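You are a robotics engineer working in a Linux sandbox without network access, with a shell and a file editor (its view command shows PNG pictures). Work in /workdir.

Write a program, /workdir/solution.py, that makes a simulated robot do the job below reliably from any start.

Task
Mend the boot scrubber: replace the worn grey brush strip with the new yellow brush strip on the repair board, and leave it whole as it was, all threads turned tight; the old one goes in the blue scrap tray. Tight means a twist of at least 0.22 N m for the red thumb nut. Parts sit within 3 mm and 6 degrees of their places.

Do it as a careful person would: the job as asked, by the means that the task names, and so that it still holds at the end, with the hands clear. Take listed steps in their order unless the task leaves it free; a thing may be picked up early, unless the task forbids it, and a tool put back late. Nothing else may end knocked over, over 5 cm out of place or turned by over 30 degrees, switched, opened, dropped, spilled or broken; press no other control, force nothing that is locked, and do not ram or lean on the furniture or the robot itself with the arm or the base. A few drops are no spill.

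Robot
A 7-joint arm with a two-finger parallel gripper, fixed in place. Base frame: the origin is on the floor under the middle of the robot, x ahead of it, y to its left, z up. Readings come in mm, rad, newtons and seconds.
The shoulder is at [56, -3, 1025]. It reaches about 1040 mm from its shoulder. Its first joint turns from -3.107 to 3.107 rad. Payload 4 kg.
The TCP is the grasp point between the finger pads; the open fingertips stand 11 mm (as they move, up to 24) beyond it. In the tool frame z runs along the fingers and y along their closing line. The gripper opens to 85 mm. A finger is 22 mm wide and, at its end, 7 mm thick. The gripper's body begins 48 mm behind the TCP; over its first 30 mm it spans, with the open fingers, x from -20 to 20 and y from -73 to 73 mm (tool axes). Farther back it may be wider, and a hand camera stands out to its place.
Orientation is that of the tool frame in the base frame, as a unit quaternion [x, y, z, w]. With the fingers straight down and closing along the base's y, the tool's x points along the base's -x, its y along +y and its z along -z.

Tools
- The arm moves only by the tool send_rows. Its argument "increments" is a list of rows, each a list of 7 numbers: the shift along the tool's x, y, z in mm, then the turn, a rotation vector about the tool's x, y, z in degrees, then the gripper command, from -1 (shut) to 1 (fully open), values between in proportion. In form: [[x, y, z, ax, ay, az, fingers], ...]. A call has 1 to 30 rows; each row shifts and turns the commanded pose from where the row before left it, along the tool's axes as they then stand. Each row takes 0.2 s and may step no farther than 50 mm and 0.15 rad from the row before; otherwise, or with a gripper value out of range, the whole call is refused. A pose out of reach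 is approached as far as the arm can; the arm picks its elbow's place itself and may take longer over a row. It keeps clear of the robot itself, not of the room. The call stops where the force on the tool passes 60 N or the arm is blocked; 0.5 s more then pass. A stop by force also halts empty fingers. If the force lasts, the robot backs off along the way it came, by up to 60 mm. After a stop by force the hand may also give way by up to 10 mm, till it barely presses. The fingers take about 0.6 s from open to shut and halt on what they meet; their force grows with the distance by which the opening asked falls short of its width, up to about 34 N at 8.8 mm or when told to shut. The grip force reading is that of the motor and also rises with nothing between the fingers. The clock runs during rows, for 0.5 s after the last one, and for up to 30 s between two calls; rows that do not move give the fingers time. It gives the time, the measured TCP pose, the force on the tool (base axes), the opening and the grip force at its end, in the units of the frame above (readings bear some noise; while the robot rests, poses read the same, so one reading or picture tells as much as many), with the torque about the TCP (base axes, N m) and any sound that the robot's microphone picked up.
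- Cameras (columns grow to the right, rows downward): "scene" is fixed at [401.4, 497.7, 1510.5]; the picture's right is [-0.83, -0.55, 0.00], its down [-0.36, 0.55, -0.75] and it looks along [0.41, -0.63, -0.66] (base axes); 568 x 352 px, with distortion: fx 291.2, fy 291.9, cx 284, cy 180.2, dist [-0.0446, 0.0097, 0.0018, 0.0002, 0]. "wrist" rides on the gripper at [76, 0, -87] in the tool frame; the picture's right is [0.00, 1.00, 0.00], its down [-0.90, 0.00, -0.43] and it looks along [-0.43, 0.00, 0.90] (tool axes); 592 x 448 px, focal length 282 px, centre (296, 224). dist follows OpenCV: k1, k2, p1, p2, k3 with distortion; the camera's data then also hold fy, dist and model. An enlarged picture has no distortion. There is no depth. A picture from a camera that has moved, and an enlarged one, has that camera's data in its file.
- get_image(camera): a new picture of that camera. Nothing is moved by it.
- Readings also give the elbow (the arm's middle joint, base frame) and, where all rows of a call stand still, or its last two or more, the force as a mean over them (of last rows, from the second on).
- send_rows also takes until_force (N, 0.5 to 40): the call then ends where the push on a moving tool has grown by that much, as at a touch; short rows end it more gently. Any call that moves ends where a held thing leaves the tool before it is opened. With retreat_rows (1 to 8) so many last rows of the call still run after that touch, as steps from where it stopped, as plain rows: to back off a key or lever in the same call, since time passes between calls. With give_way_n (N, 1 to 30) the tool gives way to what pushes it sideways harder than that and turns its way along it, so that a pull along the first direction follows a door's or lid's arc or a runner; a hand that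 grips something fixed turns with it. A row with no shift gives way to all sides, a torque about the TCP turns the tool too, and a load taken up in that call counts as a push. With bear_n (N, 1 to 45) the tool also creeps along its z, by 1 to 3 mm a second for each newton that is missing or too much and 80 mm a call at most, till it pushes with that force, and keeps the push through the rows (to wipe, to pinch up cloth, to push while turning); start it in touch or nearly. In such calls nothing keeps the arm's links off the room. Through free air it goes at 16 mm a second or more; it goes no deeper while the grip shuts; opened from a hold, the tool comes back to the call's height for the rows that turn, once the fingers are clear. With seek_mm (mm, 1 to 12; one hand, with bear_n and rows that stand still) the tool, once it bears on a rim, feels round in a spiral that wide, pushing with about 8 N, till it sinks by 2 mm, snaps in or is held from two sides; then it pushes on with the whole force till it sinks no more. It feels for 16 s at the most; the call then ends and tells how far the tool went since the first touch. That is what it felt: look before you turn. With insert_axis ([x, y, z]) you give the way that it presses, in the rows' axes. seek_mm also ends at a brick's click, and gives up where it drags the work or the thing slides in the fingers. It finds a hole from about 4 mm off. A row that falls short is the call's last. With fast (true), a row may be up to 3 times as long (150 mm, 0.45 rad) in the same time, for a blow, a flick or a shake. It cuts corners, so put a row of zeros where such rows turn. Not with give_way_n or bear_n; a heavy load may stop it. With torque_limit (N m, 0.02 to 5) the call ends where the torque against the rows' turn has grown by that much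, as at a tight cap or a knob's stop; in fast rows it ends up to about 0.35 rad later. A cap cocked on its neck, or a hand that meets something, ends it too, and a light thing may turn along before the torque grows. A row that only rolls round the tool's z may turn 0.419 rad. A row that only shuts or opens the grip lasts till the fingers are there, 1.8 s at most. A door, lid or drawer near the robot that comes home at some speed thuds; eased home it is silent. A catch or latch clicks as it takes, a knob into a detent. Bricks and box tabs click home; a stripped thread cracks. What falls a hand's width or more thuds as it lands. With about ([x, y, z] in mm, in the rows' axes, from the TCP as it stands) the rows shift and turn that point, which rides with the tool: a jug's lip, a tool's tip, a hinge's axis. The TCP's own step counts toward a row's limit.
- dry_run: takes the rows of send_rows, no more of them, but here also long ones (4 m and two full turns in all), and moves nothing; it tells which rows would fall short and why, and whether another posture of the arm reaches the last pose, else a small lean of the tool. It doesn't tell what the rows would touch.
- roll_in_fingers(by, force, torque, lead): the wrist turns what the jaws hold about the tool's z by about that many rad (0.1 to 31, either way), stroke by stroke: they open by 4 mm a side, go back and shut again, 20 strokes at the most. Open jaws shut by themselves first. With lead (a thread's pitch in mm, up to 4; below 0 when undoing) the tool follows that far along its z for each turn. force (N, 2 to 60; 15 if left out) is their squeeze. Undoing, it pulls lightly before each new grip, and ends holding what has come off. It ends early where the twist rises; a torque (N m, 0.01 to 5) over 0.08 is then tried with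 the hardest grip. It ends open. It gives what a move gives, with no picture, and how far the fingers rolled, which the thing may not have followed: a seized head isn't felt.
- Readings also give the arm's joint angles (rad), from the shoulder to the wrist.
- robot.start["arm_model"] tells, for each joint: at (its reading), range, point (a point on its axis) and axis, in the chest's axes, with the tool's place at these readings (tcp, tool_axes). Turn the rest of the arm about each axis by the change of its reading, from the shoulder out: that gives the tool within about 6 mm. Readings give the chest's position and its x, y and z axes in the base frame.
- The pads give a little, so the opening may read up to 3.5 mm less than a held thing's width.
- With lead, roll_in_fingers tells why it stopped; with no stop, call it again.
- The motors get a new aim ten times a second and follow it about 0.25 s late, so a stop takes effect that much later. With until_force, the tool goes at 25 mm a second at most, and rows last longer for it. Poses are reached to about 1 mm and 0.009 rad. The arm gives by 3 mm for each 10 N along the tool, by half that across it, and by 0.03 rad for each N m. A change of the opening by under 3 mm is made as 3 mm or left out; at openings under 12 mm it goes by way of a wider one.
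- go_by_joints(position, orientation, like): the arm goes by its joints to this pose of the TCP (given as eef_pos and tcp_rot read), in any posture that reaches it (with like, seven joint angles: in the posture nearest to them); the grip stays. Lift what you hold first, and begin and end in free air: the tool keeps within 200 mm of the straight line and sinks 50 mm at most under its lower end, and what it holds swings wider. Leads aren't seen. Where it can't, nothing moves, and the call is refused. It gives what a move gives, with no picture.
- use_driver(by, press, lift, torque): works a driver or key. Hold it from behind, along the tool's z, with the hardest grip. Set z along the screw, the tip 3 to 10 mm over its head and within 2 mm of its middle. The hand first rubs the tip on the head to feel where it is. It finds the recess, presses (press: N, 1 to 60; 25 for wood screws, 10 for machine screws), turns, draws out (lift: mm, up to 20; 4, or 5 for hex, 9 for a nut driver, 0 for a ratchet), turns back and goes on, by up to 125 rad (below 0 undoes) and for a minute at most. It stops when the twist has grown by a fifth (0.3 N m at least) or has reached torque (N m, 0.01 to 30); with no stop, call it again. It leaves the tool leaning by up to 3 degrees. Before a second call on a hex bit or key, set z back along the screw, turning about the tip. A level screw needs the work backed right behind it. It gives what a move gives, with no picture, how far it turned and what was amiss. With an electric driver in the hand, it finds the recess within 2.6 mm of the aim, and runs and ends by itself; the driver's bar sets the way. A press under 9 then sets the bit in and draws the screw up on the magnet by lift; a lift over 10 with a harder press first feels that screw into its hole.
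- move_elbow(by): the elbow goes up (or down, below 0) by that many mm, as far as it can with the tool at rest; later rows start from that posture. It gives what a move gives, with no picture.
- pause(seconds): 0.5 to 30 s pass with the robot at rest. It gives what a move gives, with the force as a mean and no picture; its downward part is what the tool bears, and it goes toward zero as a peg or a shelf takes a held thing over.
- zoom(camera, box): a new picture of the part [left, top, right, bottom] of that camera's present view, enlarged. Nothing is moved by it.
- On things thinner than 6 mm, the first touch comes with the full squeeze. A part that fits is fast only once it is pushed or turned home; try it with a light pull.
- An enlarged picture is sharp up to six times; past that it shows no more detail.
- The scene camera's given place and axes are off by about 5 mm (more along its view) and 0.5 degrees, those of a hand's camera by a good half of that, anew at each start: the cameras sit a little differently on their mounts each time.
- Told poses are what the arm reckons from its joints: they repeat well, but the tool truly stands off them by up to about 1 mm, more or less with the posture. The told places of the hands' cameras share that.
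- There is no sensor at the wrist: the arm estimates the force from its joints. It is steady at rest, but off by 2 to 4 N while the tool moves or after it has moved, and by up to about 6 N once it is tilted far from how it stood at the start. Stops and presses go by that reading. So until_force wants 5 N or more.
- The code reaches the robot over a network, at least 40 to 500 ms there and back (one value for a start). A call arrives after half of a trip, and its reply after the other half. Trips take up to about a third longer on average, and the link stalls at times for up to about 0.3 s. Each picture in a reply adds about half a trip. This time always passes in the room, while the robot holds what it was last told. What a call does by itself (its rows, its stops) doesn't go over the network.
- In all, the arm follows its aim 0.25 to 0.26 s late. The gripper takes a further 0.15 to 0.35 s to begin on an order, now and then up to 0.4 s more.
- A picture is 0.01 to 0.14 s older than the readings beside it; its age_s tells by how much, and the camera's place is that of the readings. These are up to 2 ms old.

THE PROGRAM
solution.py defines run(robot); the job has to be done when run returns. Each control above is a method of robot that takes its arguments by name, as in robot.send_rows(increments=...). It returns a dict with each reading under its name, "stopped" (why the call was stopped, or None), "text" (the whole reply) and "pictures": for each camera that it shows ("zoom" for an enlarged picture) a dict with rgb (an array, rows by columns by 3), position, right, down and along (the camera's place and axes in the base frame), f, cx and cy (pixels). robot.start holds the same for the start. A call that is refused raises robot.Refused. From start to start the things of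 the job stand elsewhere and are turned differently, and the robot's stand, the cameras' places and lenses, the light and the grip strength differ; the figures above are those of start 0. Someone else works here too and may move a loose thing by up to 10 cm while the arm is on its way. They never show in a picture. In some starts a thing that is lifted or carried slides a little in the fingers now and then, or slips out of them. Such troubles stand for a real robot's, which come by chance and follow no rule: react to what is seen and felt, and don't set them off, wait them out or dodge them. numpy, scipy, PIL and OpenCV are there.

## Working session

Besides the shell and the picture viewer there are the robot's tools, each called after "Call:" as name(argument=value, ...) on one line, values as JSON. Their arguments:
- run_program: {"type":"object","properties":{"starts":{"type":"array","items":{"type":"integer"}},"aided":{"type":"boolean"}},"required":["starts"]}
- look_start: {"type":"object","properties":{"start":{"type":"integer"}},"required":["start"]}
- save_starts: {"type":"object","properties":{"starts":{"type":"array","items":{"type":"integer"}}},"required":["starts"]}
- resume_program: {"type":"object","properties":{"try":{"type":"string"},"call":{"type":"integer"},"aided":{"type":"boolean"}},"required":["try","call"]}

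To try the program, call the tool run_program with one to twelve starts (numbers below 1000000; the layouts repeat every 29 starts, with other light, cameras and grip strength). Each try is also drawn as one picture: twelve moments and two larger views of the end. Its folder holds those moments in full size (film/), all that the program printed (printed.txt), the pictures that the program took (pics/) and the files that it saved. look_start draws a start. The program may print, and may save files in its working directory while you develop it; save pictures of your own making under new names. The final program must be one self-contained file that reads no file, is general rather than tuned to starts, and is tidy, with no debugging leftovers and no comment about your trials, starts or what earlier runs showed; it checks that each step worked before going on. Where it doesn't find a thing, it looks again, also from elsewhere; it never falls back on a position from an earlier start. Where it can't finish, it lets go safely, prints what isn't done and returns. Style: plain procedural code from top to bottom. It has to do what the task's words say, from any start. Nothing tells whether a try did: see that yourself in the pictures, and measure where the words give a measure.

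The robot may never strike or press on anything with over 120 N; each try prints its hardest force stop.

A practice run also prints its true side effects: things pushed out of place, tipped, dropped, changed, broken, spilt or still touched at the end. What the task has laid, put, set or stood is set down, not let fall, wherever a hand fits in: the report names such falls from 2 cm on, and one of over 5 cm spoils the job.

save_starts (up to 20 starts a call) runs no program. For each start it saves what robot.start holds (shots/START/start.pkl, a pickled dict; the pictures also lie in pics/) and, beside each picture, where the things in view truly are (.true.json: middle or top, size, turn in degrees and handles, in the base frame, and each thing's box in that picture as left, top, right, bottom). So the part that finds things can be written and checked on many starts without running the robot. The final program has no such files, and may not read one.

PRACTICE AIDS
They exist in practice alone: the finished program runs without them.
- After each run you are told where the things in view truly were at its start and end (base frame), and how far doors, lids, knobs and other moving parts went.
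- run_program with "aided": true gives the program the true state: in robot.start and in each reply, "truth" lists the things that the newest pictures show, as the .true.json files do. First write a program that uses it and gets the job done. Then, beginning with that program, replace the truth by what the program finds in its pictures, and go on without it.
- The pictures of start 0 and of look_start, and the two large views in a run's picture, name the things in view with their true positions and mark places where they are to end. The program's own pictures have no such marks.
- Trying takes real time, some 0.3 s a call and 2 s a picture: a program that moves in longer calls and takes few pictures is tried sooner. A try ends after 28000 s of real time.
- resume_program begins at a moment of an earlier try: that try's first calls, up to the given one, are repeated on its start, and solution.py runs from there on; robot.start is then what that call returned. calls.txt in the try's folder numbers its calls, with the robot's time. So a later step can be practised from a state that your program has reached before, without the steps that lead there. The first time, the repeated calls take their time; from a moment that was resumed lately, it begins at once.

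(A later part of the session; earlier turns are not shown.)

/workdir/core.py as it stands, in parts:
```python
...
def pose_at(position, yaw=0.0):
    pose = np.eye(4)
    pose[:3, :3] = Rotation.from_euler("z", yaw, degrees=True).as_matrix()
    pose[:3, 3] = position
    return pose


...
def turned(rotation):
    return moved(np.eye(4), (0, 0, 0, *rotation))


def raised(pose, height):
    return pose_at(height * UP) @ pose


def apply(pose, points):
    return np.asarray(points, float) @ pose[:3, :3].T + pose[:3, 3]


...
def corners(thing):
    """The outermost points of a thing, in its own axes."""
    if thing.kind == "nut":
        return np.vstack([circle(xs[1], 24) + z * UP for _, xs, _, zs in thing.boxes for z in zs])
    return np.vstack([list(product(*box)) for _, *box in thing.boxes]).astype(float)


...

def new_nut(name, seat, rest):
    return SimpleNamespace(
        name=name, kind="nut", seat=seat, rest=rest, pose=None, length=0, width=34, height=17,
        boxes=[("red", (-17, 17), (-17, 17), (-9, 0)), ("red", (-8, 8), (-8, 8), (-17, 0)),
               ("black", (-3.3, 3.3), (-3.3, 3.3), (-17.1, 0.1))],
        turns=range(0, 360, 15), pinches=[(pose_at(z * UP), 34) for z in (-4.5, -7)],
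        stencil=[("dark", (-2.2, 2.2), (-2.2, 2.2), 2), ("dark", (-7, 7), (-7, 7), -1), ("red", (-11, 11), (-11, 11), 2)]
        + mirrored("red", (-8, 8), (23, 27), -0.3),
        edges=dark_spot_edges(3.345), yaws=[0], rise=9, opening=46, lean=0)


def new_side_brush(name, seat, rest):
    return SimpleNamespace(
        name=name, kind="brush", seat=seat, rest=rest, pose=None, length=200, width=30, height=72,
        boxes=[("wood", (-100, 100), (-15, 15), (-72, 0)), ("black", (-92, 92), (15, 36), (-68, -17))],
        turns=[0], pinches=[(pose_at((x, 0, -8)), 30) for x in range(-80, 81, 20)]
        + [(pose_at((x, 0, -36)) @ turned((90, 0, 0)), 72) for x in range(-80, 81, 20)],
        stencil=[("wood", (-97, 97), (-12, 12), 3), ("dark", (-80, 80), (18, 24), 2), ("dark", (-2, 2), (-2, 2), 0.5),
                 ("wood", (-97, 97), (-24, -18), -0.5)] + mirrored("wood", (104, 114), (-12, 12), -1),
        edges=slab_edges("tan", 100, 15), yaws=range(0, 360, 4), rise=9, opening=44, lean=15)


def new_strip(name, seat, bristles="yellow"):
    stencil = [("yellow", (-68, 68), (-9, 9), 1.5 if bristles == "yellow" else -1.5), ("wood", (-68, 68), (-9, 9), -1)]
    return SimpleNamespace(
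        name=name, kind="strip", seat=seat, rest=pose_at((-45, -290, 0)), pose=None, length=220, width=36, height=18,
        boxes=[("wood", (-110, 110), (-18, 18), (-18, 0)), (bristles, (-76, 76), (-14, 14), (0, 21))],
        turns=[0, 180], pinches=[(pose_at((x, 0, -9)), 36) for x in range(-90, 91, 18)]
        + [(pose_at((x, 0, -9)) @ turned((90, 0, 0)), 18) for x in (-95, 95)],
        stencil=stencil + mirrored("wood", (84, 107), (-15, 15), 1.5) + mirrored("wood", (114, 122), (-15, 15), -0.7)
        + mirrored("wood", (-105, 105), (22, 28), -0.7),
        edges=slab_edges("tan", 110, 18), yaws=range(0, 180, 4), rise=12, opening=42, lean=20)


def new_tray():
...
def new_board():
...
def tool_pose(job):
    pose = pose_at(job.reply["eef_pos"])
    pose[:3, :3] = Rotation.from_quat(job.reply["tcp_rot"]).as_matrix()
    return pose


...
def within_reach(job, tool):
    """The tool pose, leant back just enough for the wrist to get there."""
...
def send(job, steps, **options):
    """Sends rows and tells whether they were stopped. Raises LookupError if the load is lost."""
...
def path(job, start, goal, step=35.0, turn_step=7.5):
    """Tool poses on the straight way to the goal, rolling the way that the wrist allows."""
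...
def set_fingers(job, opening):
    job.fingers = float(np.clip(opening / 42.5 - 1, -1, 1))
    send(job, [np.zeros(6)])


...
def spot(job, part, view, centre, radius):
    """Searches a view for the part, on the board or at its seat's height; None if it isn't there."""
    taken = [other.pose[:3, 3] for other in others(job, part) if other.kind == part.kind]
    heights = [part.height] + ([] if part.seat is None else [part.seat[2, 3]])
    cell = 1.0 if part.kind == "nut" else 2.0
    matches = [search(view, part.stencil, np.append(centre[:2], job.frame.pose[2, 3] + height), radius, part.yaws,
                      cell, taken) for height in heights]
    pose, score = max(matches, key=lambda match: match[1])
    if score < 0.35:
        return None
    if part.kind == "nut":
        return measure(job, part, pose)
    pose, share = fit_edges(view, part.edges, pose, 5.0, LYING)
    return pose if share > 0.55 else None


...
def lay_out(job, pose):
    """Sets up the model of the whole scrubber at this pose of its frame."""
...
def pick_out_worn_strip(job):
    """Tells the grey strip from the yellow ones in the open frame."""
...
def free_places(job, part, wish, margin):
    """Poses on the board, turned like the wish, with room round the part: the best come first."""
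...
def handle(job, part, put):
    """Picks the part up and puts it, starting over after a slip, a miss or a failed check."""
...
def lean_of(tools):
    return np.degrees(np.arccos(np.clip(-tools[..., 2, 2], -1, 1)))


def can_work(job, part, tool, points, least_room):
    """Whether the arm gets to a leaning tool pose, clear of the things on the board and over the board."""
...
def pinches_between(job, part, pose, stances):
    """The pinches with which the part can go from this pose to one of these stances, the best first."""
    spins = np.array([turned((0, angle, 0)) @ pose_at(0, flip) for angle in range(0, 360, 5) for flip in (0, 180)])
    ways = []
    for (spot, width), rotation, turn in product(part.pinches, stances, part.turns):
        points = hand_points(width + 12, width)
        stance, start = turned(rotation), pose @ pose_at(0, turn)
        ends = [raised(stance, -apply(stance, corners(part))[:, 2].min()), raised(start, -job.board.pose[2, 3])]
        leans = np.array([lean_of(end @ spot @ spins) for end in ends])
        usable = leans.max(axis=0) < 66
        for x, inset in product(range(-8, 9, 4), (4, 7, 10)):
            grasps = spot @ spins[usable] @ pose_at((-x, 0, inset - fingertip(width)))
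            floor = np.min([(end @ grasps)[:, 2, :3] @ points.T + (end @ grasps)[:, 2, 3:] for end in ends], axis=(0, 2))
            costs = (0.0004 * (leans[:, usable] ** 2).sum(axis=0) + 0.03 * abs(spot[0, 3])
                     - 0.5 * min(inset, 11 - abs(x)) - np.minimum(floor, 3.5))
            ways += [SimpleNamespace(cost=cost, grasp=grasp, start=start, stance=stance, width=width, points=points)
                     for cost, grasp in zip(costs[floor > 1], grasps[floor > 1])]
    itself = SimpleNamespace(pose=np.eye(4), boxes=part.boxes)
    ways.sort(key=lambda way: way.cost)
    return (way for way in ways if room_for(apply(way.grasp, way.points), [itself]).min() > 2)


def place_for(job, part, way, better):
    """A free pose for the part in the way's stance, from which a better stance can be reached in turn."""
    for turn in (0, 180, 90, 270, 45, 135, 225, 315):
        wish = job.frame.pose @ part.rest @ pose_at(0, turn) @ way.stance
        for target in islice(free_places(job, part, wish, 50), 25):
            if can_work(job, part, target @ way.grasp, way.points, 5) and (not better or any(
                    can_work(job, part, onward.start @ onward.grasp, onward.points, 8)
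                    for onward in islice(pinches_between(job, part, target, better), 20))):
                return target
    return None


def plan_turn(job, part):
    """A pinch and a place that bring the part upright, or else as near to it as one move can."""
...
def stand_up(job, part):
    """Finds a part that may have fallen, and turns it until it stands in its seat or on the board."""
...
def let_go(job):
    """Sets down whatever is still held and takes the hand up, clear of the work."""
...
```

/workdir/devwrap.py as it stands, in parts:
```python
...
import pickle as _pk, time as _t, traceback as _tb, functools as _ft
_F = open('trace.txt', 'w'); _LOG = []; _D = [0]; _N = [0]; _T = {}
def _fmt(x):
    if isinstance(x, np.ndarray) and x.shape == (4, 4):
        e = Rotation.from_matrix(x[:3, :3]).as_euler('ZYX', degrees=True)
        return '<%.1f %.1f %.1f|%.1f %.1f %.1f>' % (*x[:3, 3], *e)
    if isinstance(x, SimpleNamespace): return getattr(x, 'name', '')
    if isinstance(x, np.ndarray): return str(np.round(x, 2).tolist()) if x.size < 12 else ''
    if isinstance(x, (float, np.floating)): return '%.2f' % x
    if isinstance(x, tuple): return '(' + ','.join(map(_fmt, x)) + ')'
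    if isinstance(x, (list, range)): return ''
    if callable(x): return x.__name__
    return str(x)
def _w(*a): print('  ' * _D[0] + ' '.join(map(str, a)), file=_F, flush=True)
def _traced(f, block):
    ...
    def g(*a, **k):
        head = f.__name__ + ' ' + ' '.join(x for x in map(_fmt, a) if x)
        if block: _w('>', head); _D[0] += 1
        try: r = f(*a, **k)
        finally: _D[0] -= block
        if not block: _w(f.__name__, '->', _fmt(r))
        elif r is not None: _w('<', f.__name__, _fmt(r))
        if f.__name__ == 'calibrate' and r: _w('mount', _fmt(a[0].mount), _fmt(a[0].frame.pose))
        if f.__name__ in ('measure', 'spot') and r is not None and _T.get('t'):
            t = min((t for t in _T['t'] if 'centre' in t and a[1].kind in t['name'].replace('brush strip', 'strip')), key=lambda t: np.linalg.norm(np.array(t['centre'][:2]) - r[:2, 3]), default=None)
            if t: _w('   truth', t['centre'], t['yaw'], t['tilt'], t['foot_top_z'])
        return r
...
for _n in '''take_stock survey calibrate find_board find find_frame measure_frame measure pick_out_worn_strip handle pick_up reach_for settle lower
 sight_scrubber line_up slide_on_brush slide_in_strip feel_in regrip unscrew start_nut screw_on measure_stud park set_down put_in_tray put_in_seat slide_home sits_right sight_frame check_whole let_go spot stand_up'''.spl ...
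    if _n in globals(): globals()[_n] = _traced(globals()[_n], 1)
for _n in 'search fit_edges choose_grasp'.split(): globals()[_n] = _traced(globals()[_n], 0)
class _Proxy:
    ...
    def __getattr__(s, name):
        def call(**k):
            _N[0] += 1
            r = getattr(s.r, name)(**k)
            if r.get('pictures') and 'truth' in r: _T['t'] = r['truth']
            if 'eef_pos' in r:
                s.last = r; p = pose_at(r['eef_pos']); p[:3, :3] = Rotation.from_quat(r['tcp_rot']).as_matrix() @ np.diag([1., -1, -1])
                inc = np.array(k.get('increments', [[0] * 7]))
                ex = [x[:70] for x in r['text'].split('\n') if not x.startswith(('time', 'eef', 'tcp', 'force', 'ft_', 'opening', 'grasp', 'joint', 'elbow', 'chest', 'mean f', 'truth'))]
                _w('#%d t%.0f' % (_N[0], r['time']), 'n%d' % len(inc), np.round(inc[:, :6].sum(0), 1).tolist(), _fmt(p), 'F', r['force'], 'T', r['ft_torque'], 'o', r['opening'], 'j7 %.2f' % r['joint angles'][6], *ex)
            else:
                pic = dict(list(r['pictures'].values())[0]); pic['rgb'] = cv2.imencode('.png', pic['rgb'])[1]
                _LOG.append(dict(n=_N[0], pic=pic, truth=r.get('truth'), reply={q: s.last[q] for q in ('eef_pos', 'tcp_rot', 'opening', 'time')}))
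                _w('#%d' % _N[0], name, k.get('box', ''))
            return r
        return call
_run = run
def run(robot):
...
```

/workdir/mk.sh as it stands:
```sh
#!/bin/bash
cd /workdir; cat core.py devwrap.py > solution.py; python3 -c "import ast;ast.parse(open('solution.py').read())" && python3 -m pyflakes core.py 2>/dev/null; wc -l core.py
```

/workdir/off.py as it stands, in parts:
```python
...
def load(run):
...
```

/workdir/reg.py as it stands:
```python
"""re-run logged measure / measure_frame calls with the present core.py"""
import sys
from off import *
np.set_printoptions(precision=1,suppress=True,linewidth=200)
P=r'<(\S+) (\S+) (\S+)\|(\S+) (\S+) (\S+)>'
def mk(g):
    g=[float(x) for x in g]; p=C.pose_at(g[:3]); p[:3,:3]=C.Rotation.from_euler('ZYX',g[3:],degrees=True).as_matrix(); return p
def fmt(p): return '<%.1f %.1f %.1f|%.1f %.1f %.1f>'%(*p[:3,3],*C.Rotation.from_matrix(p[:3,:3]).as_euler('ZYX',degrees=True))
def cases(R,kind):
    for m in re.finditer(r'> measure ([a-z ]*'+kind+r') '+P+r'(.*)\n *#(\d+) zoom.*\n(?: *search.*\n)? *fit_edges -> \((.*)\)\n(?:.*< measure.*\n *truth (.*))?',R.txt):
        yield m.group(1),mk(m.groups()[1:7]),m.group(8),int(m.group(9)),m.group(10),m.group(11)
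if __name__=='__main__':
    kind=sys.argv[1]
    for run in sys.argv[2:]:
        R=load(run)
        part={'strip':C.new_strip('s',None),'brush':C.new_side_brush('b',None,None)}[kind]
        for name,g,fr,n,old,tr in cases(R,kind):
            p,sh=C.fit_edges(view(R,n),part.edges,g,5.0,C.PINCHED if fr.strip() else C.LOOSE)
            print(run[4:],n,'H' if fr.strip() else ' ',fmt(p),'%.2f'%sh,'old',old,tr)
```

```bash
cd /workdir && python3 - <<'EOF'
s=open('devwrap.py').read()
s=s.replace("check_whole let_go spot stand_up'''","check_whole let_go spot stand_up locate turn_over plan_turn'''")
s=s.replace("'search fit_edges choose_grasp'","'search fit_edges choose_grasp fit_to_rays'")
s=s.replace("""    if isinstance(x, SimpleNamespace): return getattr(x, 'name', '')
""","""    if isinstance(x, SimpleNamespace) and hasattr(x, 'grasp'): return 'way w%d tool %s lean %.0f -> %s lean %.0f cost %.1f' % (x.width, _fmt(x.start @ x.grasp @ turned((180, 0, 0))), lean_of(x.start @ x.grasp), _fmt(x.target), lean_of(x.target @ x.grasp), x.cost)
    if isinstance(x, SimpleNamespace): return getattr(x, 'name', '')
""")
s=s.replace("""        if block: _w('>', head); _D[0] += 1
""","""        if f.__name__ in ('handle', 'stand_up', 'plan_turn'): _SNAP[_N[0], f.__name__] = _pk.dumps(({k: v for k, v in vars(a[0]).items() if k not in ('robot', 'reply')}, a[1], _STEP[0]))
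        if f.__name__ == 'handle': _STEP[0] += 1
        if block: _w('>', head); _D[0] += 1
        t0 = _t.process_time()
""")
s=s.replace("""        if not block: _w(f.__name__, '->', _fmt(r))
""","""        if f.__name__ == 'locate':
            p = a[1]; h = apply(p.pose, corners(p)); c = apply(p.pose, (corners(p).min(0) + corners(p).max(0)) / 2)
            t = min((t for t in _T.get('t', []) if 'centre' in t and p.kind in t['name'].replace('brush strip', 'strip')), key=lambda t: np.linalg.norm(t['centre'] - c), default={})
            _w('LOCATED', p.name, _fmt(p.pose), 'c', c.round(1), 'tilt %.0f z %.1f %.1f' % (np.degrees(np.arccos(p.pose[2, 2])), h[:, 2].min(), h[:, 2].max()), '| truth', t.get('centre'), t.get('tilt'), t.get('foot_top_z'), 'cpu %.0f' % (_t.process_time() - t0))
        if f.__name__ == 'plan_turn': _w('cpu %.0f' % (_t.process_time() - t0))
        if not block: _w(f.__name__, '->', _fmt(r))
""")
s=s.replace("_N = [0]; _T = {}","_N = [0]; _T = {}; _SNAP = {}; _STEP = [0]")
s=s.replace("""            if 'eef_pos' in r:
""","""            if name == 'dry_run':
                if 'short' in r['text']: _w('#%d' % _N[0], r['text'][:150])
            elif 'eef_pos' in r:
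""")
s=s[:s.index('_run = run')]+'''_go, _grip, _RNG, _CARRY = go, grip, [None], [None]
def grip(job, part, width=None):
    _grip(job, part, width)
    key = (_STEP[0], width is None)
    if key not in _DONE: _DONE.add(key); _CARRY[0] = _RNG[0].uniform(30, 450) if width is None and _RNG[0].random() < _DROP.get(part.kind, 0) else None
    if width is not None: _CARRY[0] = None
_DONE = set()
def go(job, goal, step=35.0, **o):
    if job.held and _CARRY[0] is not None:
        a = tool_pose(job); d = np.linalg.norm(goal[:3, 3] - a[:3, 3])
        if d > _CARRY[0]:
            ps = path(job, a, within_reach(job, goal), 5.0); _go(job, ps[int(_CARRY[0] / d * (len(ps) - 1))], step, **o); _CARRY[0] = None
            part, job.held = job.held, None; _w('DROP', part.name, _fmt(part.pose)); print('test drop', part.name, _fmt(part.pose))
            set_fingers(job, 70); job.held = part; job.gripped = 99; send(job, [np.zeros(6)])
        _CARRY[0] -= d
    return _go(job, goal, step, **o)
def _resume(robot):
    import base64
    d, part, step = _pk.loads(base64.b64decode(_RESUME)); job = SimpleNamespace(**d); job.robot = robot; job.reply = robot.start; _N[0] = _N0
    todo = [(p, put_aside) for p in job.nuts + job.brushes] + [('worn', put_in_tray), ('spare', put_in_seat)] + [(p, put_in_seat) for p in job.brushes[::-1]] + [(p, screw_on) for p in job.nuts]
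    if _KIND != 'handle':
        step -= 1
        for _ in range(3):
            try: stand_up(job, part); break
            except LookupError as e: print(e)
    _STEP[0] = step
    for p, put in todo[step:step + _MORE]:
        if not hasattr(job, 'worn') and put is put_in_tray: pick_out_worn_strip(job)
        handle(job, getattr(job, p) if isinstance(p, str) else p, put)
    let_go(job)
_run = run
def run(robot):
    p = _Proxy(robot); _RNG[0] = np.random.default_rng(int(abs(np.sum(robot.start['joint angles'])) * 1000) + int(robot.start.get('pictures', {}).get('scene', {'rgb': np.zeros(1)})['rgb'].sum()) + _SEED)
    try: (_resume if _RESUME else _run)(p)
    except Exception: _tb.print_exc(limit=-4)
    finally:
        _pk.dump(_LOG, open('log.pkl', 'wb')); _pk.dump(_SNAP, open('snap.pkl', 'wb')); print('calls', _N[0], 'time', p.last['time'])
'''
open('devwrap.py','w').write(s)
open('mk.py','w').write('''"""mk.py [drop=nut:1,brush:.5] [seed=1] [resume=RUN:N] [more=0]"""
import sys,pickle,base64,ast
o=dict(a.split('=') for a in sys.argv[1:])
drop={k:float(v) for k,v in (x.split(':') for x in o['drop'].split(','))} if 'drop' in o else {}
cfg=f"_DROP={drop}; _SEED={o.get('seed',0)}; _MORE={o.get('more',0)}; _RESUME=None\\n"
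if 'resume' in o:
    run,n=o['resume'].split(':'); S=pickle.load(open(f'runs/{run}/snap.pkl','rb')); k=[k for k in S if k[0]==int(n)]
    if not k: sys.exit(str(list(S)))
    cfg+=f"_RESUME={base64.b64encode(S[k[0]])!r}; _KIND={k[0][1]!r}; _N0={n}\\n"
src=open('core.py').read()+open('devwrap.py').read()+cfg
ast.parse(src); open('solution.py','w').write(src); print(len(open('core.py').readlines()),'lines')
''')
EOF
python3 mk.py drop=nut:1,brush:1,strip:1; python3 - <<'EOF'
# offline smoke test of the planner
import sys; sys.path.insert(0,'/workdir')
import core as C, numpy as np, time
from types import SimpleNamespace as S
from reg import fmt
class Rb:
    def dry_run(s,**k): assert len(k['increments'])<=30; return {'text':'ok'}
for sx,sy in ((650,-40),(750,-190)):
  job=S(robot=Rb(),shoulder=np.array([60,0,1025.]),held=None,reply={'eef_pos':[600,-100,1000],'tcp_rot':[1,0,0,0]})
  C.lay_out(job,C.pose_at((sx,sy,759))); job.board=C.new_board(); job.board.pose=C.pose_at((sx-25,sy,759))
  job.tray=C.new_tray(); job.tray.pose=C.pose_at((sx-25,sy+278,789)); job.parts.append(job.tray)
  def rest(part,x,y,yaw,rot):
    p=C.pose_at((sx+x,sy+y,759),yaw)@C.turned(rot); return C.raised(p,759-C.apply(p,C.corners(part))[:,2].min())
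  for part,rot,xy,yaw in ((job.nuts[0],(180,0,0),(-68,-142),0),(job.brushes[0],(90,0,0),(-40,-220),20),(job.brushes[0],(-90,0,0),(-40,-220),20),(job.brushes[0],(180,0,0),(-40,-220),20),(job.strips[1],(90,0,0),(-40,-220),70),(job.strips[1],(180,0,0),(-40,-220),70)):
    old=part.pose; part.pose=rest(part,*xy,yaw,rot)
    for i in range(3):
        t=time.time(); w=C.plan_turn(job,part)
        if w is None: print(part.name,rot,'NONE',time.time()-t); break
        print(part.name,rot,'w',w.width,'at',w.grasp[:3,3].round(),'lean %.0f -> %.0f'%(C.lean_of(w.start@w.grasp),C.lean_of(w.target@w.grasp)),fmt(w.target),'%.1f'%w.cost,'%.1fs'%(time.time()-t))
        part.pose=w.target
        if w.target[2,2]>0.9: break
    part.pose=old
EOF
```

```text
1393 lines
right thumb nut (180, 0, 0) w 34 at [ -3.   0. -27.] lean 15 -> 15 <555.0 -290.0 759.1|0.0 0.0 180.0> -3.8 3.0s
right thumb nut (180, 0, 0) w 34 at [-14.   0. -22.] lean 65 -> 25 <555.0 -290.0 776.0|0.0 90.0 0.0> -2.3 0.7s
right thumb nut (180, 0, 0) w 34 at [13.  0.  6.] lean 25 -> 65 <620.0 -225.0 776.1|180.0 0.0 0.0> -4.9 0.4s
right side brush (90, 0, 0) w 72 at [ -1.   9. -36.] lean 30 -> 60 <550.0 -250.0 859.0|0.0 90.0 0.0> -5.2 1.9s
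right side brush (90, 0, 0) w 30 at [-13.   0.   8.] lean 30 -> 60 <610.0 -250.0 831.0|0.0 0.0 0.0> -3.2 0.2s
right side brush (-90, 0, 0) w 72 at [ -3.  -5. -36.] lean 35 -> 55 <610.0 -250.0 859.0|180.0 90.0 0.0> -6.8 0.4s
right side brush (-90, 0, 0) w 30 at [-6.  0. 11.] lean 60 -> 30 <580.0 -300.0 831.0|0.0 0.0 0.0> -3.7 0.2s
right side brush (180, 0, 0) NONE 0.7758927345275879
strip (90, 0, 0) w 18 at [-95.  14.  -9.] lean 0 -> 0 <605.0 -305.0 777.0|0.0 0.0 90.0> -5.6 1.5s
strip (90, 0, 0) w 18 at [103. -11.  -9.] lean 35 -> 55 <605.0 -310.0 869.0|-90.0 -90.0 0.0> -3.9 2.5s
strip (90, 0, 0) w 36 at [-8.  0. 10.] lean 45 -> 45 <605.0 -310.0 777.0|0.0 0.0 0.0> -3.4 0.2s
strip (180, 0, 0) w 36 at [  0.   0. -22.] lean 0 -> 0 <605.0 -310.0 780.0|0.0 0.0 180.0> -8.5 5.5s
strip (180, 0, 0) w 36 at [  9.   0. -18.] lean 45 -> 45 <515.0 -215.0 869.0|45.0 -90.0 0.0> -6.9 3.4s
strip (180, 0, 0) w 36 at [-8.  0. 10.] lean 45 -> 45 <605.0 -310.0 777.0|0.0 0.0 0.0> -3.4 0.2s
right thumb nut (180, 0, 0) w 34 at [  1.   0. -26.] lean 10 -> 10 <720.0 -375.0 759.1|0.0 0.0 180.0> -3.9 4.0s
right thumb nut (180, 0, 0) w 34 at [ -5.   0. -27.] lean 10 -> 10 <625.0 -375.0 759.1|0.0 0.0 180.0> -4.1 16.8s
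right thumb nut (180, 0, 0) w 34 at [  4.   0. -26.] lean 0 -> 0 <655.0 -380.0 759.1|0.0 0.0 180.0> -5.1 16.6s
right side brush (90, 0, 0) w 72 at [ -1.   9. -36.] lean 30 -> 60 <710.0 -400.0 859.0|90.0 90.0 0.0> -5.2 2.3s
right side brush (90, 0, 0) w 30 at [-6.  0. 11.] lean 60 -> 30 <710.0 -400.0 831.0|0.0 0.0 0.0> -3.7 0.2s
right side brush (-90, 0, 0) w 72 at [ -3.  -5. -36.] lean 35 -> 55 <710.0 -400.0 859.0|180.0 90.0 0.0> -6.8 0.3s
right side brush (-90, 0, 0) w 30 at [-6.  0. 11.] lean 60 -> 30 <710.0 -400.0 831.0|0.0 0.0 0.0> -3.7 0.2s
right side brush (180, 0, 0) NONE 0.7269680500030518
strip (90, 0, 0) NONE 1.452425479888916
strip (180, 0, 0) NONE 6.89152979850769<sys>:0: UserWarning: Gimbal lock detected. Setting third angle to zero since it is not possible to uniquely determine all angles.
```

```bash
cd /workdir && cat > ed.py <<'EOF'
s=open('/workdir/core.py').read()
def rep(a,b):
    global s
    assert s.count(a)==1,(a,s.count(a)); s=s.replace(a,b)
def between(a,b,new):
    global s
    assert s.count(a)==1,(a,s.count(a))
    i=s.index(a); j=s.index(b,i); s=s[:i]+new+s[j:]
def save(): open('/workdir/core.py','w').write(s)
EOF
python3 - <<'EOF'
from ed import *
rep('''        turns=[0], pinches=[(pose_at((x, 0, -8)), 30) for x in range(-80, 81, 20)]
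        + [(pose_at((x, 0, -36)) @ turned((90, 0, 0)), 72) for x in range(-80, 81, 20)],
''','''        turns=[0], pinches=pinches_along(80, [(0, -8, 0, 30), (10.5, -50, 0, 51), (0, -36, 90, 72)]),
''')
rep('''        turns=[0, 180], pinches=[(pose_at((x, 0, -9)), 36) for x in range(-90, 91, 18)]
        + [(pose_at((x, 0, -9)) @ turned((90, 0, 0)), 18) for x in (-95, 95)],
''','''        turns=[0, 180], pinches=pinches_along(90, [(0, -9, 0, 36)]) + pinches_along(60, [(0, 1, 90, 38)]),
''')
rep('''def new_nut(name''','''def pinches_along(half_length, ways):
    """Pinches at intervals along a bar, each way given as (y, z, turn about x, width)."""
    return [(pose_at((x, y, z)) @ turned((turn, 0, 0)), width)
            for x in np.linspace(-half_length, half_length, 7) for y, z, turn, width in ways]


def new_nut(name''')
between('        for target in islice(free_places(job, part, wish, 50), 25):','    return None\n\n\ndef plan_turn','''        targets = (target for target in free_places(job, part, wish, 50)
                   if can_work(job, part, target @ way.grasp, way.points, 5))
        for target in islice(targets, 8):
            if not better or any(can_work(job, part, onward.start @ onward.grasp, onward.points, 8)
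                                 for onward in islice(pinches_between(job, part, target, better), 40)):
                return target
''')
save()
EOF
cat > tmp/plan.py <<'EOF'
import sys; sys.path.insert(0,'/workdir')
import core as C, numpy as np, time, warnings; warnings.simplefilter('ignore')
from types import SimpleNamespace as S
from reg import fmt
class Rb:
    def dry_run(s,**k): assert len(k['increments'])<=30; return {'text':'ok'}
for sx,sy in ((650,-40),(750,-190)):
  job=S(robot=Rb(),shoulder=np.array([60,0,1025.]),held=None,reply={'eef_pos':[600,-100,1000],'tcp_rot':[1,0,0,0]})
  C.lay_out(job,C.pose_at((sx,sy,759))); job.board=C.new_board(); job.board.pose=C.pose_at((sx-25,sy,759))
  job.tray=C.new_tray(); job.tray.pose=C.pose_at((sx-25,sy+278,789)); job.parts.append(job.tray)
  def rest(part,x,y,yaw,rot):
    p=C.pose_at((sx+x,sy+y,759),yaw)@C.turned(rot); return C.raised(p,759-C.apply(p,C.corners(part))[:,2].min())
  for part,rot,xy,yaw in ((job.nuts[0],(180,0,0),(-68,-142),0),(job.nuts[1],(180,0,0),(60,170),0),(job.brushes[0],(90,0,0),(-40,-220),20),(job.brushes[0],(180,0,0),(-40,-220),20),(job.strips[1],(90,0,0),(-40,-220),70),(job.strips[1],(180,0,0),(-40,-220),70)):
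    old=part.pose; part.pose=rest(part,*xy,yaw,rot)
    for i in range(4):
        t=time.time(); w=C.plan_turn(job,part)
        if w is None: print(part.name,rot,'NONE',time.time()-t); break
        print(part.name,rot,'w',w.width,'at',w.grasp[:3,3].round(),'lean %.0f -> %.0f'%(C.lean_of(w.start@w.grasp),C.lean_of(w.target@w.grasp)),fmt(w.target),'%.1f'%w.cost,'%.1fs'%(time.time()-t))
        part.pose=w.target
        if w.target[2,2]>0.9: break
    part.pose=old
EOF
python3 tmp/plan.py
```

```text
right thumb nut (180, 0, 0) w 34 at [ -3.   0. -27.] lean 15 -> 15 <555.0 -290.0 759.1|0.0 0.0 180.0> -3.8 3.0s
right thumb nut (180, 0, 0) w 34 at [-14.   0. -22.] lean 65 -> 25 <555.0 -290.0 776.0|0.0 90.0 0.0> -2.3 0.7s
right thumb nut (180, 0, 0) w 34 at [13.  0.  6.] lean 25 -> 65 <620.0 -225.0 776.1|180.0 0.0 0.0> -4.9 0.5s
left thumb nut (180, 0, 0) w 34 at [ -4.   0. -26.] lean 0 -> 0 <510.0 -280.0 759.1|0.0 0.0 180.0> -5.1 2.0s
left thumb nut (180, 0, 0) w 34 at [ 14.   0. -22.] lean 65 -> 25 <515.0 135.0 776.0|0.0 -90.0 0.0> -2.3 0.7s
left thumb nut (180, 0, 0) w 34 at [-10.   0.  12.] lean 45 -> 45 <510.0 -280.0 776.1|0.0 0.0 0.0> -3.9 0.3s
right side brush (90, 0, 0) w 72 at [ -1.   9. -36.] lean 30 -> 60 <610.0 -250.0 859.0|0.0 90.0 0.0> -5.2 0.4s
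right side brush (90, 0, 0) w 51 at [-90.  10. -46.] lean 25 -> 65 <610.0 -250.0 831.0|0.0 0.0 0.0> -4.2 0.2s
right side brush (180, 0, 0) w 51 at [ -7.  10. -58.] lean 40 -> 50 <575.0 -285.0 859.0|0.0 90.0 0.0> -6.9 0.4s
right side brush (180, 0, 0) w 51 at [-89.  10. -45.] lean 30 -> 60 <610.0 -250.0 831.0|0.0 0.0 0.0> -4.3 0.2s
strip (90, 0, 0) w 38 at [ -5. -11.   1.] lean 25 -> 65 <515.0 135.0 869.0|0.0 90.0 0.0> -6.6 0.4s
strip (90, 0, 0) w 36 at [-8.  0. 10.] lean 45 -> 45 <605.0 -310.0 777.0|0.0 0.0 0.0> -3.4 0.1s
strip (180, 0, 0) w 36 at [ -6.   0. -20.] lean 30 -> 60 <505.0 130.0 869.0|90.0 90.0 0.0> -6.7 1.2s
strip (180, 0, 0) w 36 at [39. -0.  9.] lean 40 -> 50 <605.0 -310.0 777.0|180.0 0.0 0.0> -2.5 0.2s
right thumb nut (180, 0, 0) w 34 at [  1.   0. -26.] lean 10 -> 10 <720.0 -375.0 759.1|0.0 0.0 180.0> -3.9 3.9s
right thumb nut (180, 0, 0) w 34 at [-14.   0. -22.] lean 65 -> 25 <615.0 -15.0 776.0|180.0 90.0 0.0> -2.3 1.9s
right thumb nut (180, 0, 0) w 34 at [-10.   0.  12.] lean 45 -> 45 <685.0 -375.0 776.1|0.0 0.0 0.0> -3.9 0.3s
left thumb nut (180, 0, 0) w 34 at [  5.   0. -27.] lean 10 -> 10 <600.0 -20.0 759.1|0.0 0.0 180.0> -4.1 2.0s
left thumb nut (180, 0, 0) w 34 at [-14.   0. -22.] lean 65 -> 25 <615.0 -15.0 776.0|180.0 90.0 0.0> -2.3 1.8s
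left thumb nut (180, 0, 0) w 34 at [-10.   0.  12.] lean 45 -> 45 <610.0 -370.0 776.1|0.0 0.0 0.0> -3.9 0.3s
right side brush (90, 0, 0) w 72 at [ -1.   9. -36.] lean 30 -> 60 <575.0 0.0 859.0|180.0 90.0 0.0> -5.2 1.8s
right side brush (90, 0, 0) w 51 at [-87.  10. -43.] lean 45 -> 45 <710.0 -400.0 831.0|0.0 0.0 0.0> -4.5 0.2s
right side brush (180, 0, 0) w 51 at [ -7.  10. -58.] lean 40 -> 50 <580.0 -190.0 859.0|90.0 90.0 0.0> -6.9 1.9s
right side brush (180, 0, 0) w 51 at [-87.  10. -43.] lean 45 -> 45 <710.0 -400.0 831.0|0.0 0.0 0.0> -4.5 0.2s
strip (90, 0, 0) NONE 4.137566566467285
strip (180, 0, 0) NONE 4.838132381439209
```

```bash
cd /workdir && sed -i 's/+ 0.03 \* abs(spot\[0, 3\])/+ 0.05 * abs(spot[0, 3])/' core.py && python3 mk.py drop=nut:0.7,brush:0.7,strip:0.7
```

```text
1398 lines
```

Call:
run_program(starts=[0,9,12,26], aided=true)

```text
start 0: the program ran to its end; ended at 1555 s after 1049 calls; force stops 0; side effects: none; picture: runs/025_start0/film.png
truly, at the start (base frame, mm): yellow brush strip middle [569.0, -190.0, 786.0], turned -90.0 degrees; yellow brush strip middle [625.0, -15.0, 778.0], turned 0.0 degrees; yellow brush strip middle [677.0, -190.0, 786.0], turned -90.0 degrees; yellow brush strip middle [731.0, -190.0, 786.0], turned -90.0 degrees; black side brush middle [650.0, -105.0, 821.0], turned -90.0 degrees; black side brush middle [650.0, -275.0, 821.0], turned 90.0 degrees; red thumb nut middle [650.0, -95.0, 865.0], turned -90.0 degrees; red thumb nut middle [650.0, -285.0, 865.0], turned -90.0 degrees; worn grey brush strip middle [623.0, -190.0, 785.0], turned -90.0 degrees; scrap tray top [625.0, 88.0, 763.0], turned -90.0 degrees
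truly, at the end (base frame, mm): yellow brush strip middle [569.0, -190.0, 786.0], turned -90.0 degrees; yellow brush strip middle [624.0, -190.0, 786.0], turned -90.0 degrees; yellow brush strip middle [677.0, -190.0, 786.0], turned -90.0 degrees; yellow brush strip middle [731.0, -190.0, 786.0], turned -90.0 degrees; black side brush middle [650.0, -106.0, 821.0], turned -90.0 degrees; black side brush middle [611.0, -488.0, 784.0], turned -156.0 degrees; red thumb nut middle [507.0, -125.0, 767.0], turned 155.0 degrees; red thumb nut middle [617.0, -371.0, 767.0], turned 12.0 degrees; worn grey brush strip middle [626.0, 88.0, 781.0], turned 0.0 degrees; scrap tray top [625.0, 88.0, 763.0], turned -90.0 degrees; boot scrubber frame middle [650.0, -190.0, 813.0], turned -90.0 degrees; repair board middle [625.0, -190.0, 754.0], turned -90.0 degrees; blue scrap tray middle [625.0, 88.0, 774.0], turned -90.0 degrees
test drop worn strip <623.7 -189.5 895.5|90.2 -0.4 -0.5>
Trying again: the worn strip slipped out of the fingers.
test drop new strip <622.9 -190.0 905.7|-90.0 0.3 0.0>
Trying again: the new strip slipped out of the fingers.
test drop right side brush <611.9 -440.6 946.2|0.5 -0.1 -0.1>
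Trying again: the right side brush slipped out of the fingers.
Trying again: the right side brush isn't standing anywhere in sight.
Trying again: the fingers can't get round the right side brush.
Trying again: the fingers can't get round the right side brush.
Trying again: the fingers can't get round the right side brush.
Trying again: the right side brush isn't standing anywhere in sight.
Trying again: the fingers can't get round the right side brush.
Trying again: the right side brush isn't standing anywhere in sight.
Stopped: the right side brush couldn't be put in its place. Not done: put back the side brushes; screw on and tighten the thumb nuts; check the scrubber.
calls 1049 time 1554.6

start 9: the program ran to its end; ended at 2958 s after 1945 calls; force stops 0; side effects: bs side0 on the floor; picture: runs/025_start9/film.png
truly, at the start (base frame, mm): yellow brush strip middle [569.0, -140.0, 786.0], turned -90.0 degrees; yellow brush strip middle [541.0, 60.0, 778.0], turned -178.0 degrees; yellow brush strip middle [677.0, -140.0, 786.0], turned -90.0 degrees; yellow brush strip middle [731.0, -140.0, 786.0], turned -90.0 degrees; black side brush middle [650.0, -56.0, 821.0], turned -90.0 degrees; black side brush middle [650.0, -225.0, 821.0], turned 90.0 degrees; red thumb nut middle [650.0, -45.0, 865.0], turned -90.0 degrees; red thumb nut middle [650.0, -235.0, 865.0], turned -90.0 degrees; worn grey brush strip middle [623.0, -140.0, 785.0], turned -90.0 degrees; scrap tray top [625.0, 138.0, 763.0], turned -90.0 degrees; boot scrubber frame middle [650.0, -140.0, 813.0], turned -90.0 degrees; repair board middle [625.0, -140.0, 754.0], turned -90.0 degrees; blue scrap tray middle [625.0, 138.0, 774.0], turned -90.0 degrees
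truly, at the end (base frame, mm): yellow brush strip middle [569.0, -140.0, 786.0], turned -90.0 degrees; yellow brush strip middle [623.0, -141.0, 786.0], turned 90.0 degrees; yellow brush strip middle [676.0, -140.0, 786.0], turned -90.0 degrees; yellow brush strip middle [730.0, -141.0, 786.0], turned -90.0 degrees; black side brush middle [560.0, -507.0, 777.0], turned 93.0 degrees; red thumb nut middle [511.0, -16.0, 767.0], turned 162.0 degrees; red thumb nut middle [615.0, -320.0, 767.0], turned 18.0 degrees; worn grey brush strip middle [625.0, 139.0, 781.0], turned -1.0 degrees; scrap tray top [625.0, 139.0, 763.0], turned -91.0 degrees; boot scrubber frame middle [650.0, -140.0, 813.0], turned -90.0 degrees; repair board middle [625.0, -140.0, 754.0], turned -90.0 degrees; blue scrap tray middle [625.0, 139.0, 774.0], turned -91.0 degrees
test drop left thumb nut <592.2 -32.8 908.3|-163.5 -0.1 0.1>
Trying again: the left thumb nut slipped out of the fingers.
test drop right side brush <625.5 -329.1 955.2|0.0 0.1 -0.0>
Trying again: the right side brush slipped out of the fingers.
solution.py:1433: UserWarning: Gimbal lock detected. Setting third angle to zero since it is not possible to uniquely determine all angles.
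  elif r is not None: _w('<', f.__name__, _fmt(r))
solution.py:1420: UserWarning: Gimbal lock detected. Setting third angle to zero since it is not possible to uniquely determine all angles.
  head = f.__name__ + ' ' + ' '.join(x for x in map(_fmt, a) if x)
Trying again: the fingers missed the right side brush.
Trying again: the fingers missed the right side brush.
Trying again: the fingers can't get round the right side brush.
Trying again: the fingers can't get round the right side brush.
Trying again: the fingers can't get round the right side brush.
Trying again: the fingers can't get round the left side brush.
Trying again: the fingers can't get round the left side brush.
test drop worn strip <622.7 -140.5 830.3|90.1 -0.1 -0.1>
Trying again: the worn strip slipped out of the fingers.
Trying again: the fingers missed the worn strip.
Trying again: the fingers can't get round the worn strip.
Trying again: the fingers can't get round the worn strip.
Trying again: the fingers can't get round the worn strip.
Trying again: the fingers can't get round the worn strip.
test drop new strip <540.4 60.6 875.5|1.9 0.5 6.1>
Trying again: the new strip slipped out of the fingers.
Trying again: the fingers can't get round the left side brush.
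Trying again: the fingers can't get round the left side brush.
Trying again: the fingers can't get round the left side brush.
Trying again: the fingers can't get round the left side brush.
Stopped: the left side brush can't be found. Not done: put back the side brushes; screw on and tighten the thumb nuts; check the scrubber.
calls 1945 time 2958.1

start 12: the program ran to its end; ended at 414 s after 221 calls; force stops 0; side effects: none; picture: runs/025_start12/film.png
truly, at the start (base frame, mm): yellow brush strip middle [569.0, -40.0, 786.0], turned -90.0 degrees; yellow brush strip middle [625.0, 135.0, 778.0], turned 0.0 degrees; yellow brush strip middle [677.0, -40.0, 786.0], turned -90.0 degrees; yellow brush strip middle [731.0, -40.0, 786.0], turned -90.0 degrees; black side brush middle [650.0, 44.0, 821.0], turned -90.0 degrees; black side brush middle [650.0, -125.0, 821.0], turned 90.0 degrees; red thumb nut middle [650.0, 55.0, 865.0], turned -90.0 degrees; red thumb nut middle [650.0, -135.0, 865.0], turned -90.0 degrees; worn grey brush strip middle [623.0, -40.0, 785.0], turned -90.0 degrees; scrap tray top [625.0, 238.0, 763.0], turned -90.0 degrees; boot scrubber frame middle [650.0, -40.0, 813.0], turned -90.0 degrees; repair board middle [625.0, -40.0, 754.0], turned -90.0 degrees
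truly, at the end (base frame, mm): yellow brush strip middle [569.0, -41.0, 786.0], turned -90.0 degrees; yellow brush strip middle [625.0, 135.0, 778.0], turned 0.0 degrees; yellow brush strip middle [677.0, -41.0, 786.0], turned -90.0 degrees; yellow brush strip middle [731.0, -41.0, 786.0], turned -90.0 degrees; black side brush middle [650.0, 44.0, 821.0], turned -90.0 degrees; black side brush middle [650.0, -125.0, 821.0], turned 90.0 degrees; red thumb nut middle [413.0, 189.0, 758.0], turned -56.0 degrees; red thumb nut middle [616.0, -219.0, 767.0], turned 137.0 degrees; worn grey brush strip middle [623.0, -41.0, 785.0], turned -90.0 degrees; scrap tray top [625.0, 238.0, 763.0], turned -90.0 degrees; boot scrubber frame middle [650.0, -41.0, 813.0], turned -90.0 degrees; repair board middle [625.0, -40.0, 754.0], turned -90.0 degrees; blue scrap tray middle [625.0, 238.0, 774.0], turned -90.0 degrees
test drop left thumb nut <541.1 76.2 908.6|162.4 0.1 0.5>
Trying again: the left thumb nut slipped out of the fingers.
Stopped: the left thumb nut can't be found. Not done: take off the thumb nuts; take off the side brushes; pick out the worn strip; lay the worn strip in the scrap tray; fit the new strip; put back the side brushes; screw on and tighten the thumb nuts; check the scrubber.
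calls 221 time 414.2

start 26: the program ran to its end; ended at 1457 s after 820 calls; force stops 0; side effects: none; picture: runs/025_start26/film.png
truly, at the start (base frame, mm): yellow brush strip middle [569.0, -40.0, 786.0], turned -90.0 degrees; yellow brush strip middle [592.0, 140.0, 778.0], turned 0.0 degrees; yellow brush strip middle [677.0, -40.0, 786.0], turned -90.0 degrees; yellow brush strip middle [731.0, -40.0, 786.0], turned -90.0 degrees; black side brush middle [650.0, 44.0, 821.0], turned -90.0 degrees; black side brush middle [650.0, -125.0, 821.0], turned 90.0 degrees; red thumb nut middle [650.0, 55.0, 865.0], turned -90.0 degrees; red thumb nut middle [650.0, -135.0, 865.0], turned -90.0 degrees; worn grey brush strip middle [623.0, -40.0, 785.0], turned -90.0 degrees; scrap tray top [625.0, 238.0, 763.0], turned -90.0 degrees; boot scrubber frame middle [650.0, -40.0, 813.0], turned -90.0 degrees; repair board middle [625.0, -40.0, 754.0], turned -90.0 degrees
truly, at the end (base frame, mm): yellow brush strip middle [569.0, -40.0, 786.0], turned -90.0 degrees; yellow brush strip middle [592.0, 140.0, 778.0], turned 0.0 degrees; yellow brush strip middle [677.0, -40.0, 786.0], turned -90.0 degrees; yellow brush strip middle [731.0, -40.0, 786.0], turned -90.0 degrees; black side brush middle [498.0, -105.0, 795.0], turned 0.0 degrees; black side brush middle [607.0, -275.0, 795.0], turned 90.0 degrees; red thumb nut middle [508.0, 24.0, 767.0], turned -68.0 degrees; red thumb nut middle [622.0, -221.0, 767.0], turned 137.0 degrees; worn grey brush strip middle [607.0, -16.0, 800.0], turned -84.0 degrees; scrap tray top [625.0, 238.0, 763.0], turned -90.0 degrees; boot scrubber frame middle [650.0, -40.0, 813.0], turned -90.0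 degrees; repair board middle [625.0, -40.0, 754.0], turned -90.0 degrees; blue scrap tray middle [625.0, 238.0, 774.0], turned -90.0 degrees
test drop left thumb nut <587.9 42.7 907.3|-178.4 -0.2 0.3>
Trying again: the left thumb nut slipped out of the fingers.
test drop left side brush <547.2 -46.2 963.1|-122.9 -3.7 -0.6>
Trying again: the left side brush slipped out of the fingers.
solution.py:1433: UserWarning: Gimbal lock detected. Setting third angle to zero since it is not possible to uniquely determine all angles.
  elif r is not None: _w('<', f.__name__, _fmt(r))
solution.py:1420: UserWarning: Gimbal lock detected. Setting third angle to zero since it is not possible to uniquely determine all angles.
  head = f.__name__ + ' ' + ' '.join(x for x in map(_fmt, a) if x)
test drop worn strip <622.8 -9.1 911.0|99.8 -2.1 0.8>
Trying again: the worn strip slipped out of the fingers.
Trying again: the worn strip isn't standing anywhere in sight.
Trying again: the worn strip isn't standing anywhere in sight.
Trying again: the worn strip isn't standing anywhere in sight.
Trying again: the worn strip isn't standing anywhere in sight.
Trying again: the worn strip isn't standing anywhere in sight.
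Trying again: the worn strip isn't standing anywhere in sight.
Trying again: the worn strip isn't standing anywhere in sight.
Stopped: the worn strip couldn't be put in its place. Not done: lay the worn strip in the scrap tray; fit the new strip; put back the side brushes; screw on and tighten the thumb nuts; check the scrubber.
calls 820 time 1456.6
```

```bash
cd /workdir; cat > rv.sh <<'EOF'
#!/bin/bash
# rv.sh run : the recovery story of a run
grep -h "DROP\|LOCATED\|< plan_turn\|> stand_up\|fit_to_rays ->\|> handle" runs/$1/trace.txt | sed -E 's/^ +//; s/ thumb| side//; s/fit_to_rays -> \(.*,([-0-9.]+)\)/g\1/; s/< plan_turn //; s/LOCATED [a-z ]*</L </' | awk '/^g/{printf " %s",$0; next}{printf "\n%s",$0}' | grep -v "^> stand_up.*[a-z]$" | sed 's/^> stand_up [a-z ]* g/g/' | cut -c1-220 | tail -n +${2:-1} | head -${3:-40}; echo
EOF
chmod +x rv.sh; ./rv.sh 025_start26 1 24; ./rv.sh 025_start0 1 22;  ./rv.sh 025_start12; ./rv.sh 025_start9 1 34
```

```text
> handle right nut put_aside
> handle left nut put_aside
DROP left nut <587.9 42.7 907.3|-178.4 -0.2 0.3>
g0.93 g0.91
L <588.7 41.1 873.7|-39.6 0.7 0.9> c [588.7  41.3 865.2] tilt 1 z 856.5 874.0 | truth [588.0, 41.0, 865.0] 0 [857.0, 874.0] cpu 9
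way w34 tool <592.6 40.2 888.0|-9.6 0.1 1.2> lean 1 -> <507.7 -279.8 776.7|0.1 0.0 0.0> lean 0 cost -5.5 g0.94 g0.90
L <509.2 -279.9 776.4|127.0 -0.5 0.8> c [ 509.  -279.9  767.9] tilt 1 z 759.3 776.7 | truth [508.0, -280.0, 767.0] 0 [759.0, 776.0] cpu 10
> handle right brush put_aside
> handle left brush put_aside
DROP left brush <547.2 -46.2 963.1|-122.9 -3.7 -0.6>
g0.78 g0.81
L <572.5 -150.5 839.9|-163.6 17.6 -76.1> c [ 568.8 -117.8  822. ] tilt 77 z 763.2 884.0 | truth [568.0, -119.0, 822.0] 75 [760.0, 884.0] cpu 7
way w72 tool <592.1 -107.4 844.3|4.0 31.0 -15.4> lean 34 -> <487.5 -84.9 859.6|-89.9 90.0 0.0> lean 40 cost -6.1 g0.68 g0.64
L <486.8 -86.0 857.9|-178.5 89.7 -88.3> c [497.4 -50.1 857.8] tilt 90 z 757.8 957.9 | truth [497.0, -50.0, 859.0] 90 [759.0, 959.0] cpu 7
way w30 tool <486.8 -97.2 865.7|-90.5 45.0 -0.4> lean 45 -> <497.5 -99.8 831.6|-89.9 0.0 0.0> lean 45 cost -3.4 g0.88 g0.86
L <498.9 -98.5 831.5|-90.1 0.1 -2.5> c [507.8 -98.5 795.1] tilt 2 z 758.8 832.3 | truth [508.0, -100.0, 795.0] 0 [759.0, 831.0] cpu 6
> handle worn strip put_in_tray
DROP worn strip <622.8 -9.1 911.0|99.8 -2.1 0.8>
g0.82 g0.81
L <606.9 -14.8 800.7|-84.0 9.3 135.1> c [605.8 -14.7 799.6] tilt 134 z 764.0 843.6 | truth [607.0, -16.0, 800.0] 131 [756.0, 844.0] cpu 5
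g0.84 g0.81
L <606.8 -15.0 800.5|-84.0 9.6 135.2> c [605.8 -14.9 799.4] tilt 134 z 763.5 843.9 | truth [607.0, -16.0, 800.0] 131 [756.0, 844.0] cpu 5
g0.83 g0.81


> handle right nut put_aside
> handle left nut put_aside
> handle right brush put_aside
> handle left brush put_aside
> handle worn strip put_in_tray
DROP worn strip <623.7 -189.5 895.5|90.2 -0.4 -0.5>
g0.26 g0.27
L <625.2 -186.4 786.8|90.2 2.3 12.6> c [ 625.6 -186.3  788.2] tilt 13 z 760.9 813.3 | truth [623.0, -190.0, 785.0] 0 [767.0, 804.0] cpu 6
> handle new strip put_in_seat
DROP new strip <622.9 -190.0 905.7|-90.0 0.3 0.0>
g0.66 g0.65
L <623.1 -185.4 786.6|-90.4 -1.6 -1.0> c [ 623.1 -185.3  788.1] tilt 2 z 765.2 810.0 | truth [623.0, -189.0, 786.0] 0 [767.0, 806.0] cpu 6
> handle left brush put_in_seat
> handle right brush put_in_seat
DROP right brush <611.9 -440.6 946.2|0.5 -0.1 -0.1>
g0.55 g0.56
L <609.9 -523.4 780.4|-179.9 0.0 -90.1> c [ 609.8 -487.4  770. ] tilt 90 z 744.4 795.5 | truth [611.0, -488.0, 784.0] 90 [759.0, 810.0] cpu 6
g0.54 g0.55
L <611.5 -451.3 781.1|0.4 -0.0 -89.9> c [ 611.7 -487.2  770.6] tilt 90 z 745.0 796.2 | truth [611.0, -488.0, 784.0] 90 [759.0, 810.0] cpu 6
g0.54 g0.57
L <610.7 -451.5 780.1|0.3 0.0 -89.9> c [ 610.8 -487.5  769.6] tilt 90 z 744.0 795.1 | truth [611.0, -488.0, 784.0] 90 [759.0, 810.0] cpu 6


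> handle right nut put_aside
> handle left nut put_aside
DROP left nut <541.1 76.2 908.6|162.4 0.1 0.5>
g0.21 g0.06 g0.16 g0.00


> handle right nut put_aside
> handle left nut put_aside
DROP left nut <592.2 -32.8 908.3|-163.5 -0.1 0.1>
g0.95 g0.92
L <591.8 -32.1 873.6|-16.1 1.0 -0.5> c [591.6 -32.1 865.1] tilt 1 z 856.4 873.9 | truth [592.0, -33.0, 865.0] 0 [857.0, 874.0] cpu 9
way w34 tool <590.1 -28.6 884.9|118.9 -0.4 1.1> lean 1 -> <506.0 -319.9 776.5|-0.0 0.0 0.0> lean 0 cost -7.0 g0.93 g0.92
L <504.7 -319.4 776.2|-84.3 0.2 -0.3> c [ 504.7 -319.3  767.7] tilt 0 z 759.1 776.3 | truth [505.0, -320.0, 767.0] 0 [759.0, 776.0] cpu 11
> handle right brush put_aside
DROP right brush <625.5 -329.1 955.2|0.0 0.1 -0.0>
g0.58 g0.60
L <631.6 -363.4 780.2|8.1 -0.0 -90.0> c [ 636.6 -399.   769.7] tilt 90 z 744.2 795.3 | truth [638.0, -399.0, 784.0] 90 [759.0, 810.0] cpu 7
way w72 tool <632.7 -399.6 784.2|8.1 -45.0 -0.0> lean 45 -> <526.0 -254.9 859.4|-0.0 90.0 0.0> lean 45 cost -6.9 g0.55 g0.61
L <527.0 -248.6 857.0|-111.9 -89.3 -68.7> c [ 490.9 -258.7  856.7] tilt 90 z 756.5 957.1 | truth [491.0, -260.0, 859.0] 90 [759.0, 959.0] cpu 7
way w51 tool <478.7 -259.3 923.9|-0.4 24.8 0.7> lean 25 -> <610.9 -394.9 831.4|180.0 0.0 0.0> lean 65 cost -2.4
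g0.58 g0.47
L <576.1 -381.0 865.0|2.2 18.9 -46.2> c [ 566.3 -400.1  834.2] tilt 49 z 766.0 907.7 | truth [632.0, -425.0, 953.0] 123 [848.0, 1058.0] cpu 5
way w51 tool <563.9 -402.8 832.5|9.6 11.9 -44.2> lean 45 -> <610.9 -414.9 831.4|-0.0 0.0 0.0> lean 10 cost -7.6
g0.11 g0.25 g0.27
L <558.4 -485.2 812.9|2.9 -0.0 -50.9> c [ 559.5 -506.5  782.1] tilt 51 z 742.1 824.6 | truth [560.0, -507.0, 777.0] 49 [734.0, 820.0] cpu 8
g0.08 g0.19 g0.33 g0.27
L <568.8 -119.8 778.6|-89.7 0.0 83.3> c [ 605.8 -119.6  784.8] tilt 83 z 755.3 812.3 | truth [649.0, -56.0, 821.0] 0 [785.0, 857.0] cpu 10
g0.25 g0.44
L <567.8 -161.8 783.5|-90.5 -0.6 86.1> c [ 604.4 -162.   791.5] tilt 86 z 762.6 819.3 | truth [649.0, -56.0, 821.0] 0 [785.0, 857.0] cpu 5
g0.26 g0.12 g0.25 g0.27
L <558.4 -485.3 812.1|2.9 -0.0 -50.9> c [ 559.5 -506.6  781.3] tilt 51 z 741.3 823.8 | truth [560.0, -507.0, 777.0] 49 [734.0, 820.0] cpu 11
> handle left brush put_aside
g0.16 g0.57 g0.34
L <610.5 -362.4 819.0|-179.9 0.0 24.3> c [ 610.5 -386.8  790.5] tilt 24 z 747.2 825.2 | truth [611.0, -395.0, 795.0] 0 [759.0, 831.0] cpu 9
g0.09 g0.25 g0.26
L <557.8 -485.1 814.4|3.2 0.0 -50.6> c [ 559.  -506.2  783.5] tilt 51 z 743.4 826.0 | truth [560.0, -507.0, 777.0] 49 [734.0, 820.0] cpu 8
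> handle worn strip put_in_tray
DROP worn strip <622.7 -140.5 830.3|90.1 -0.1 -0.1>
g0.30 g0.31
```

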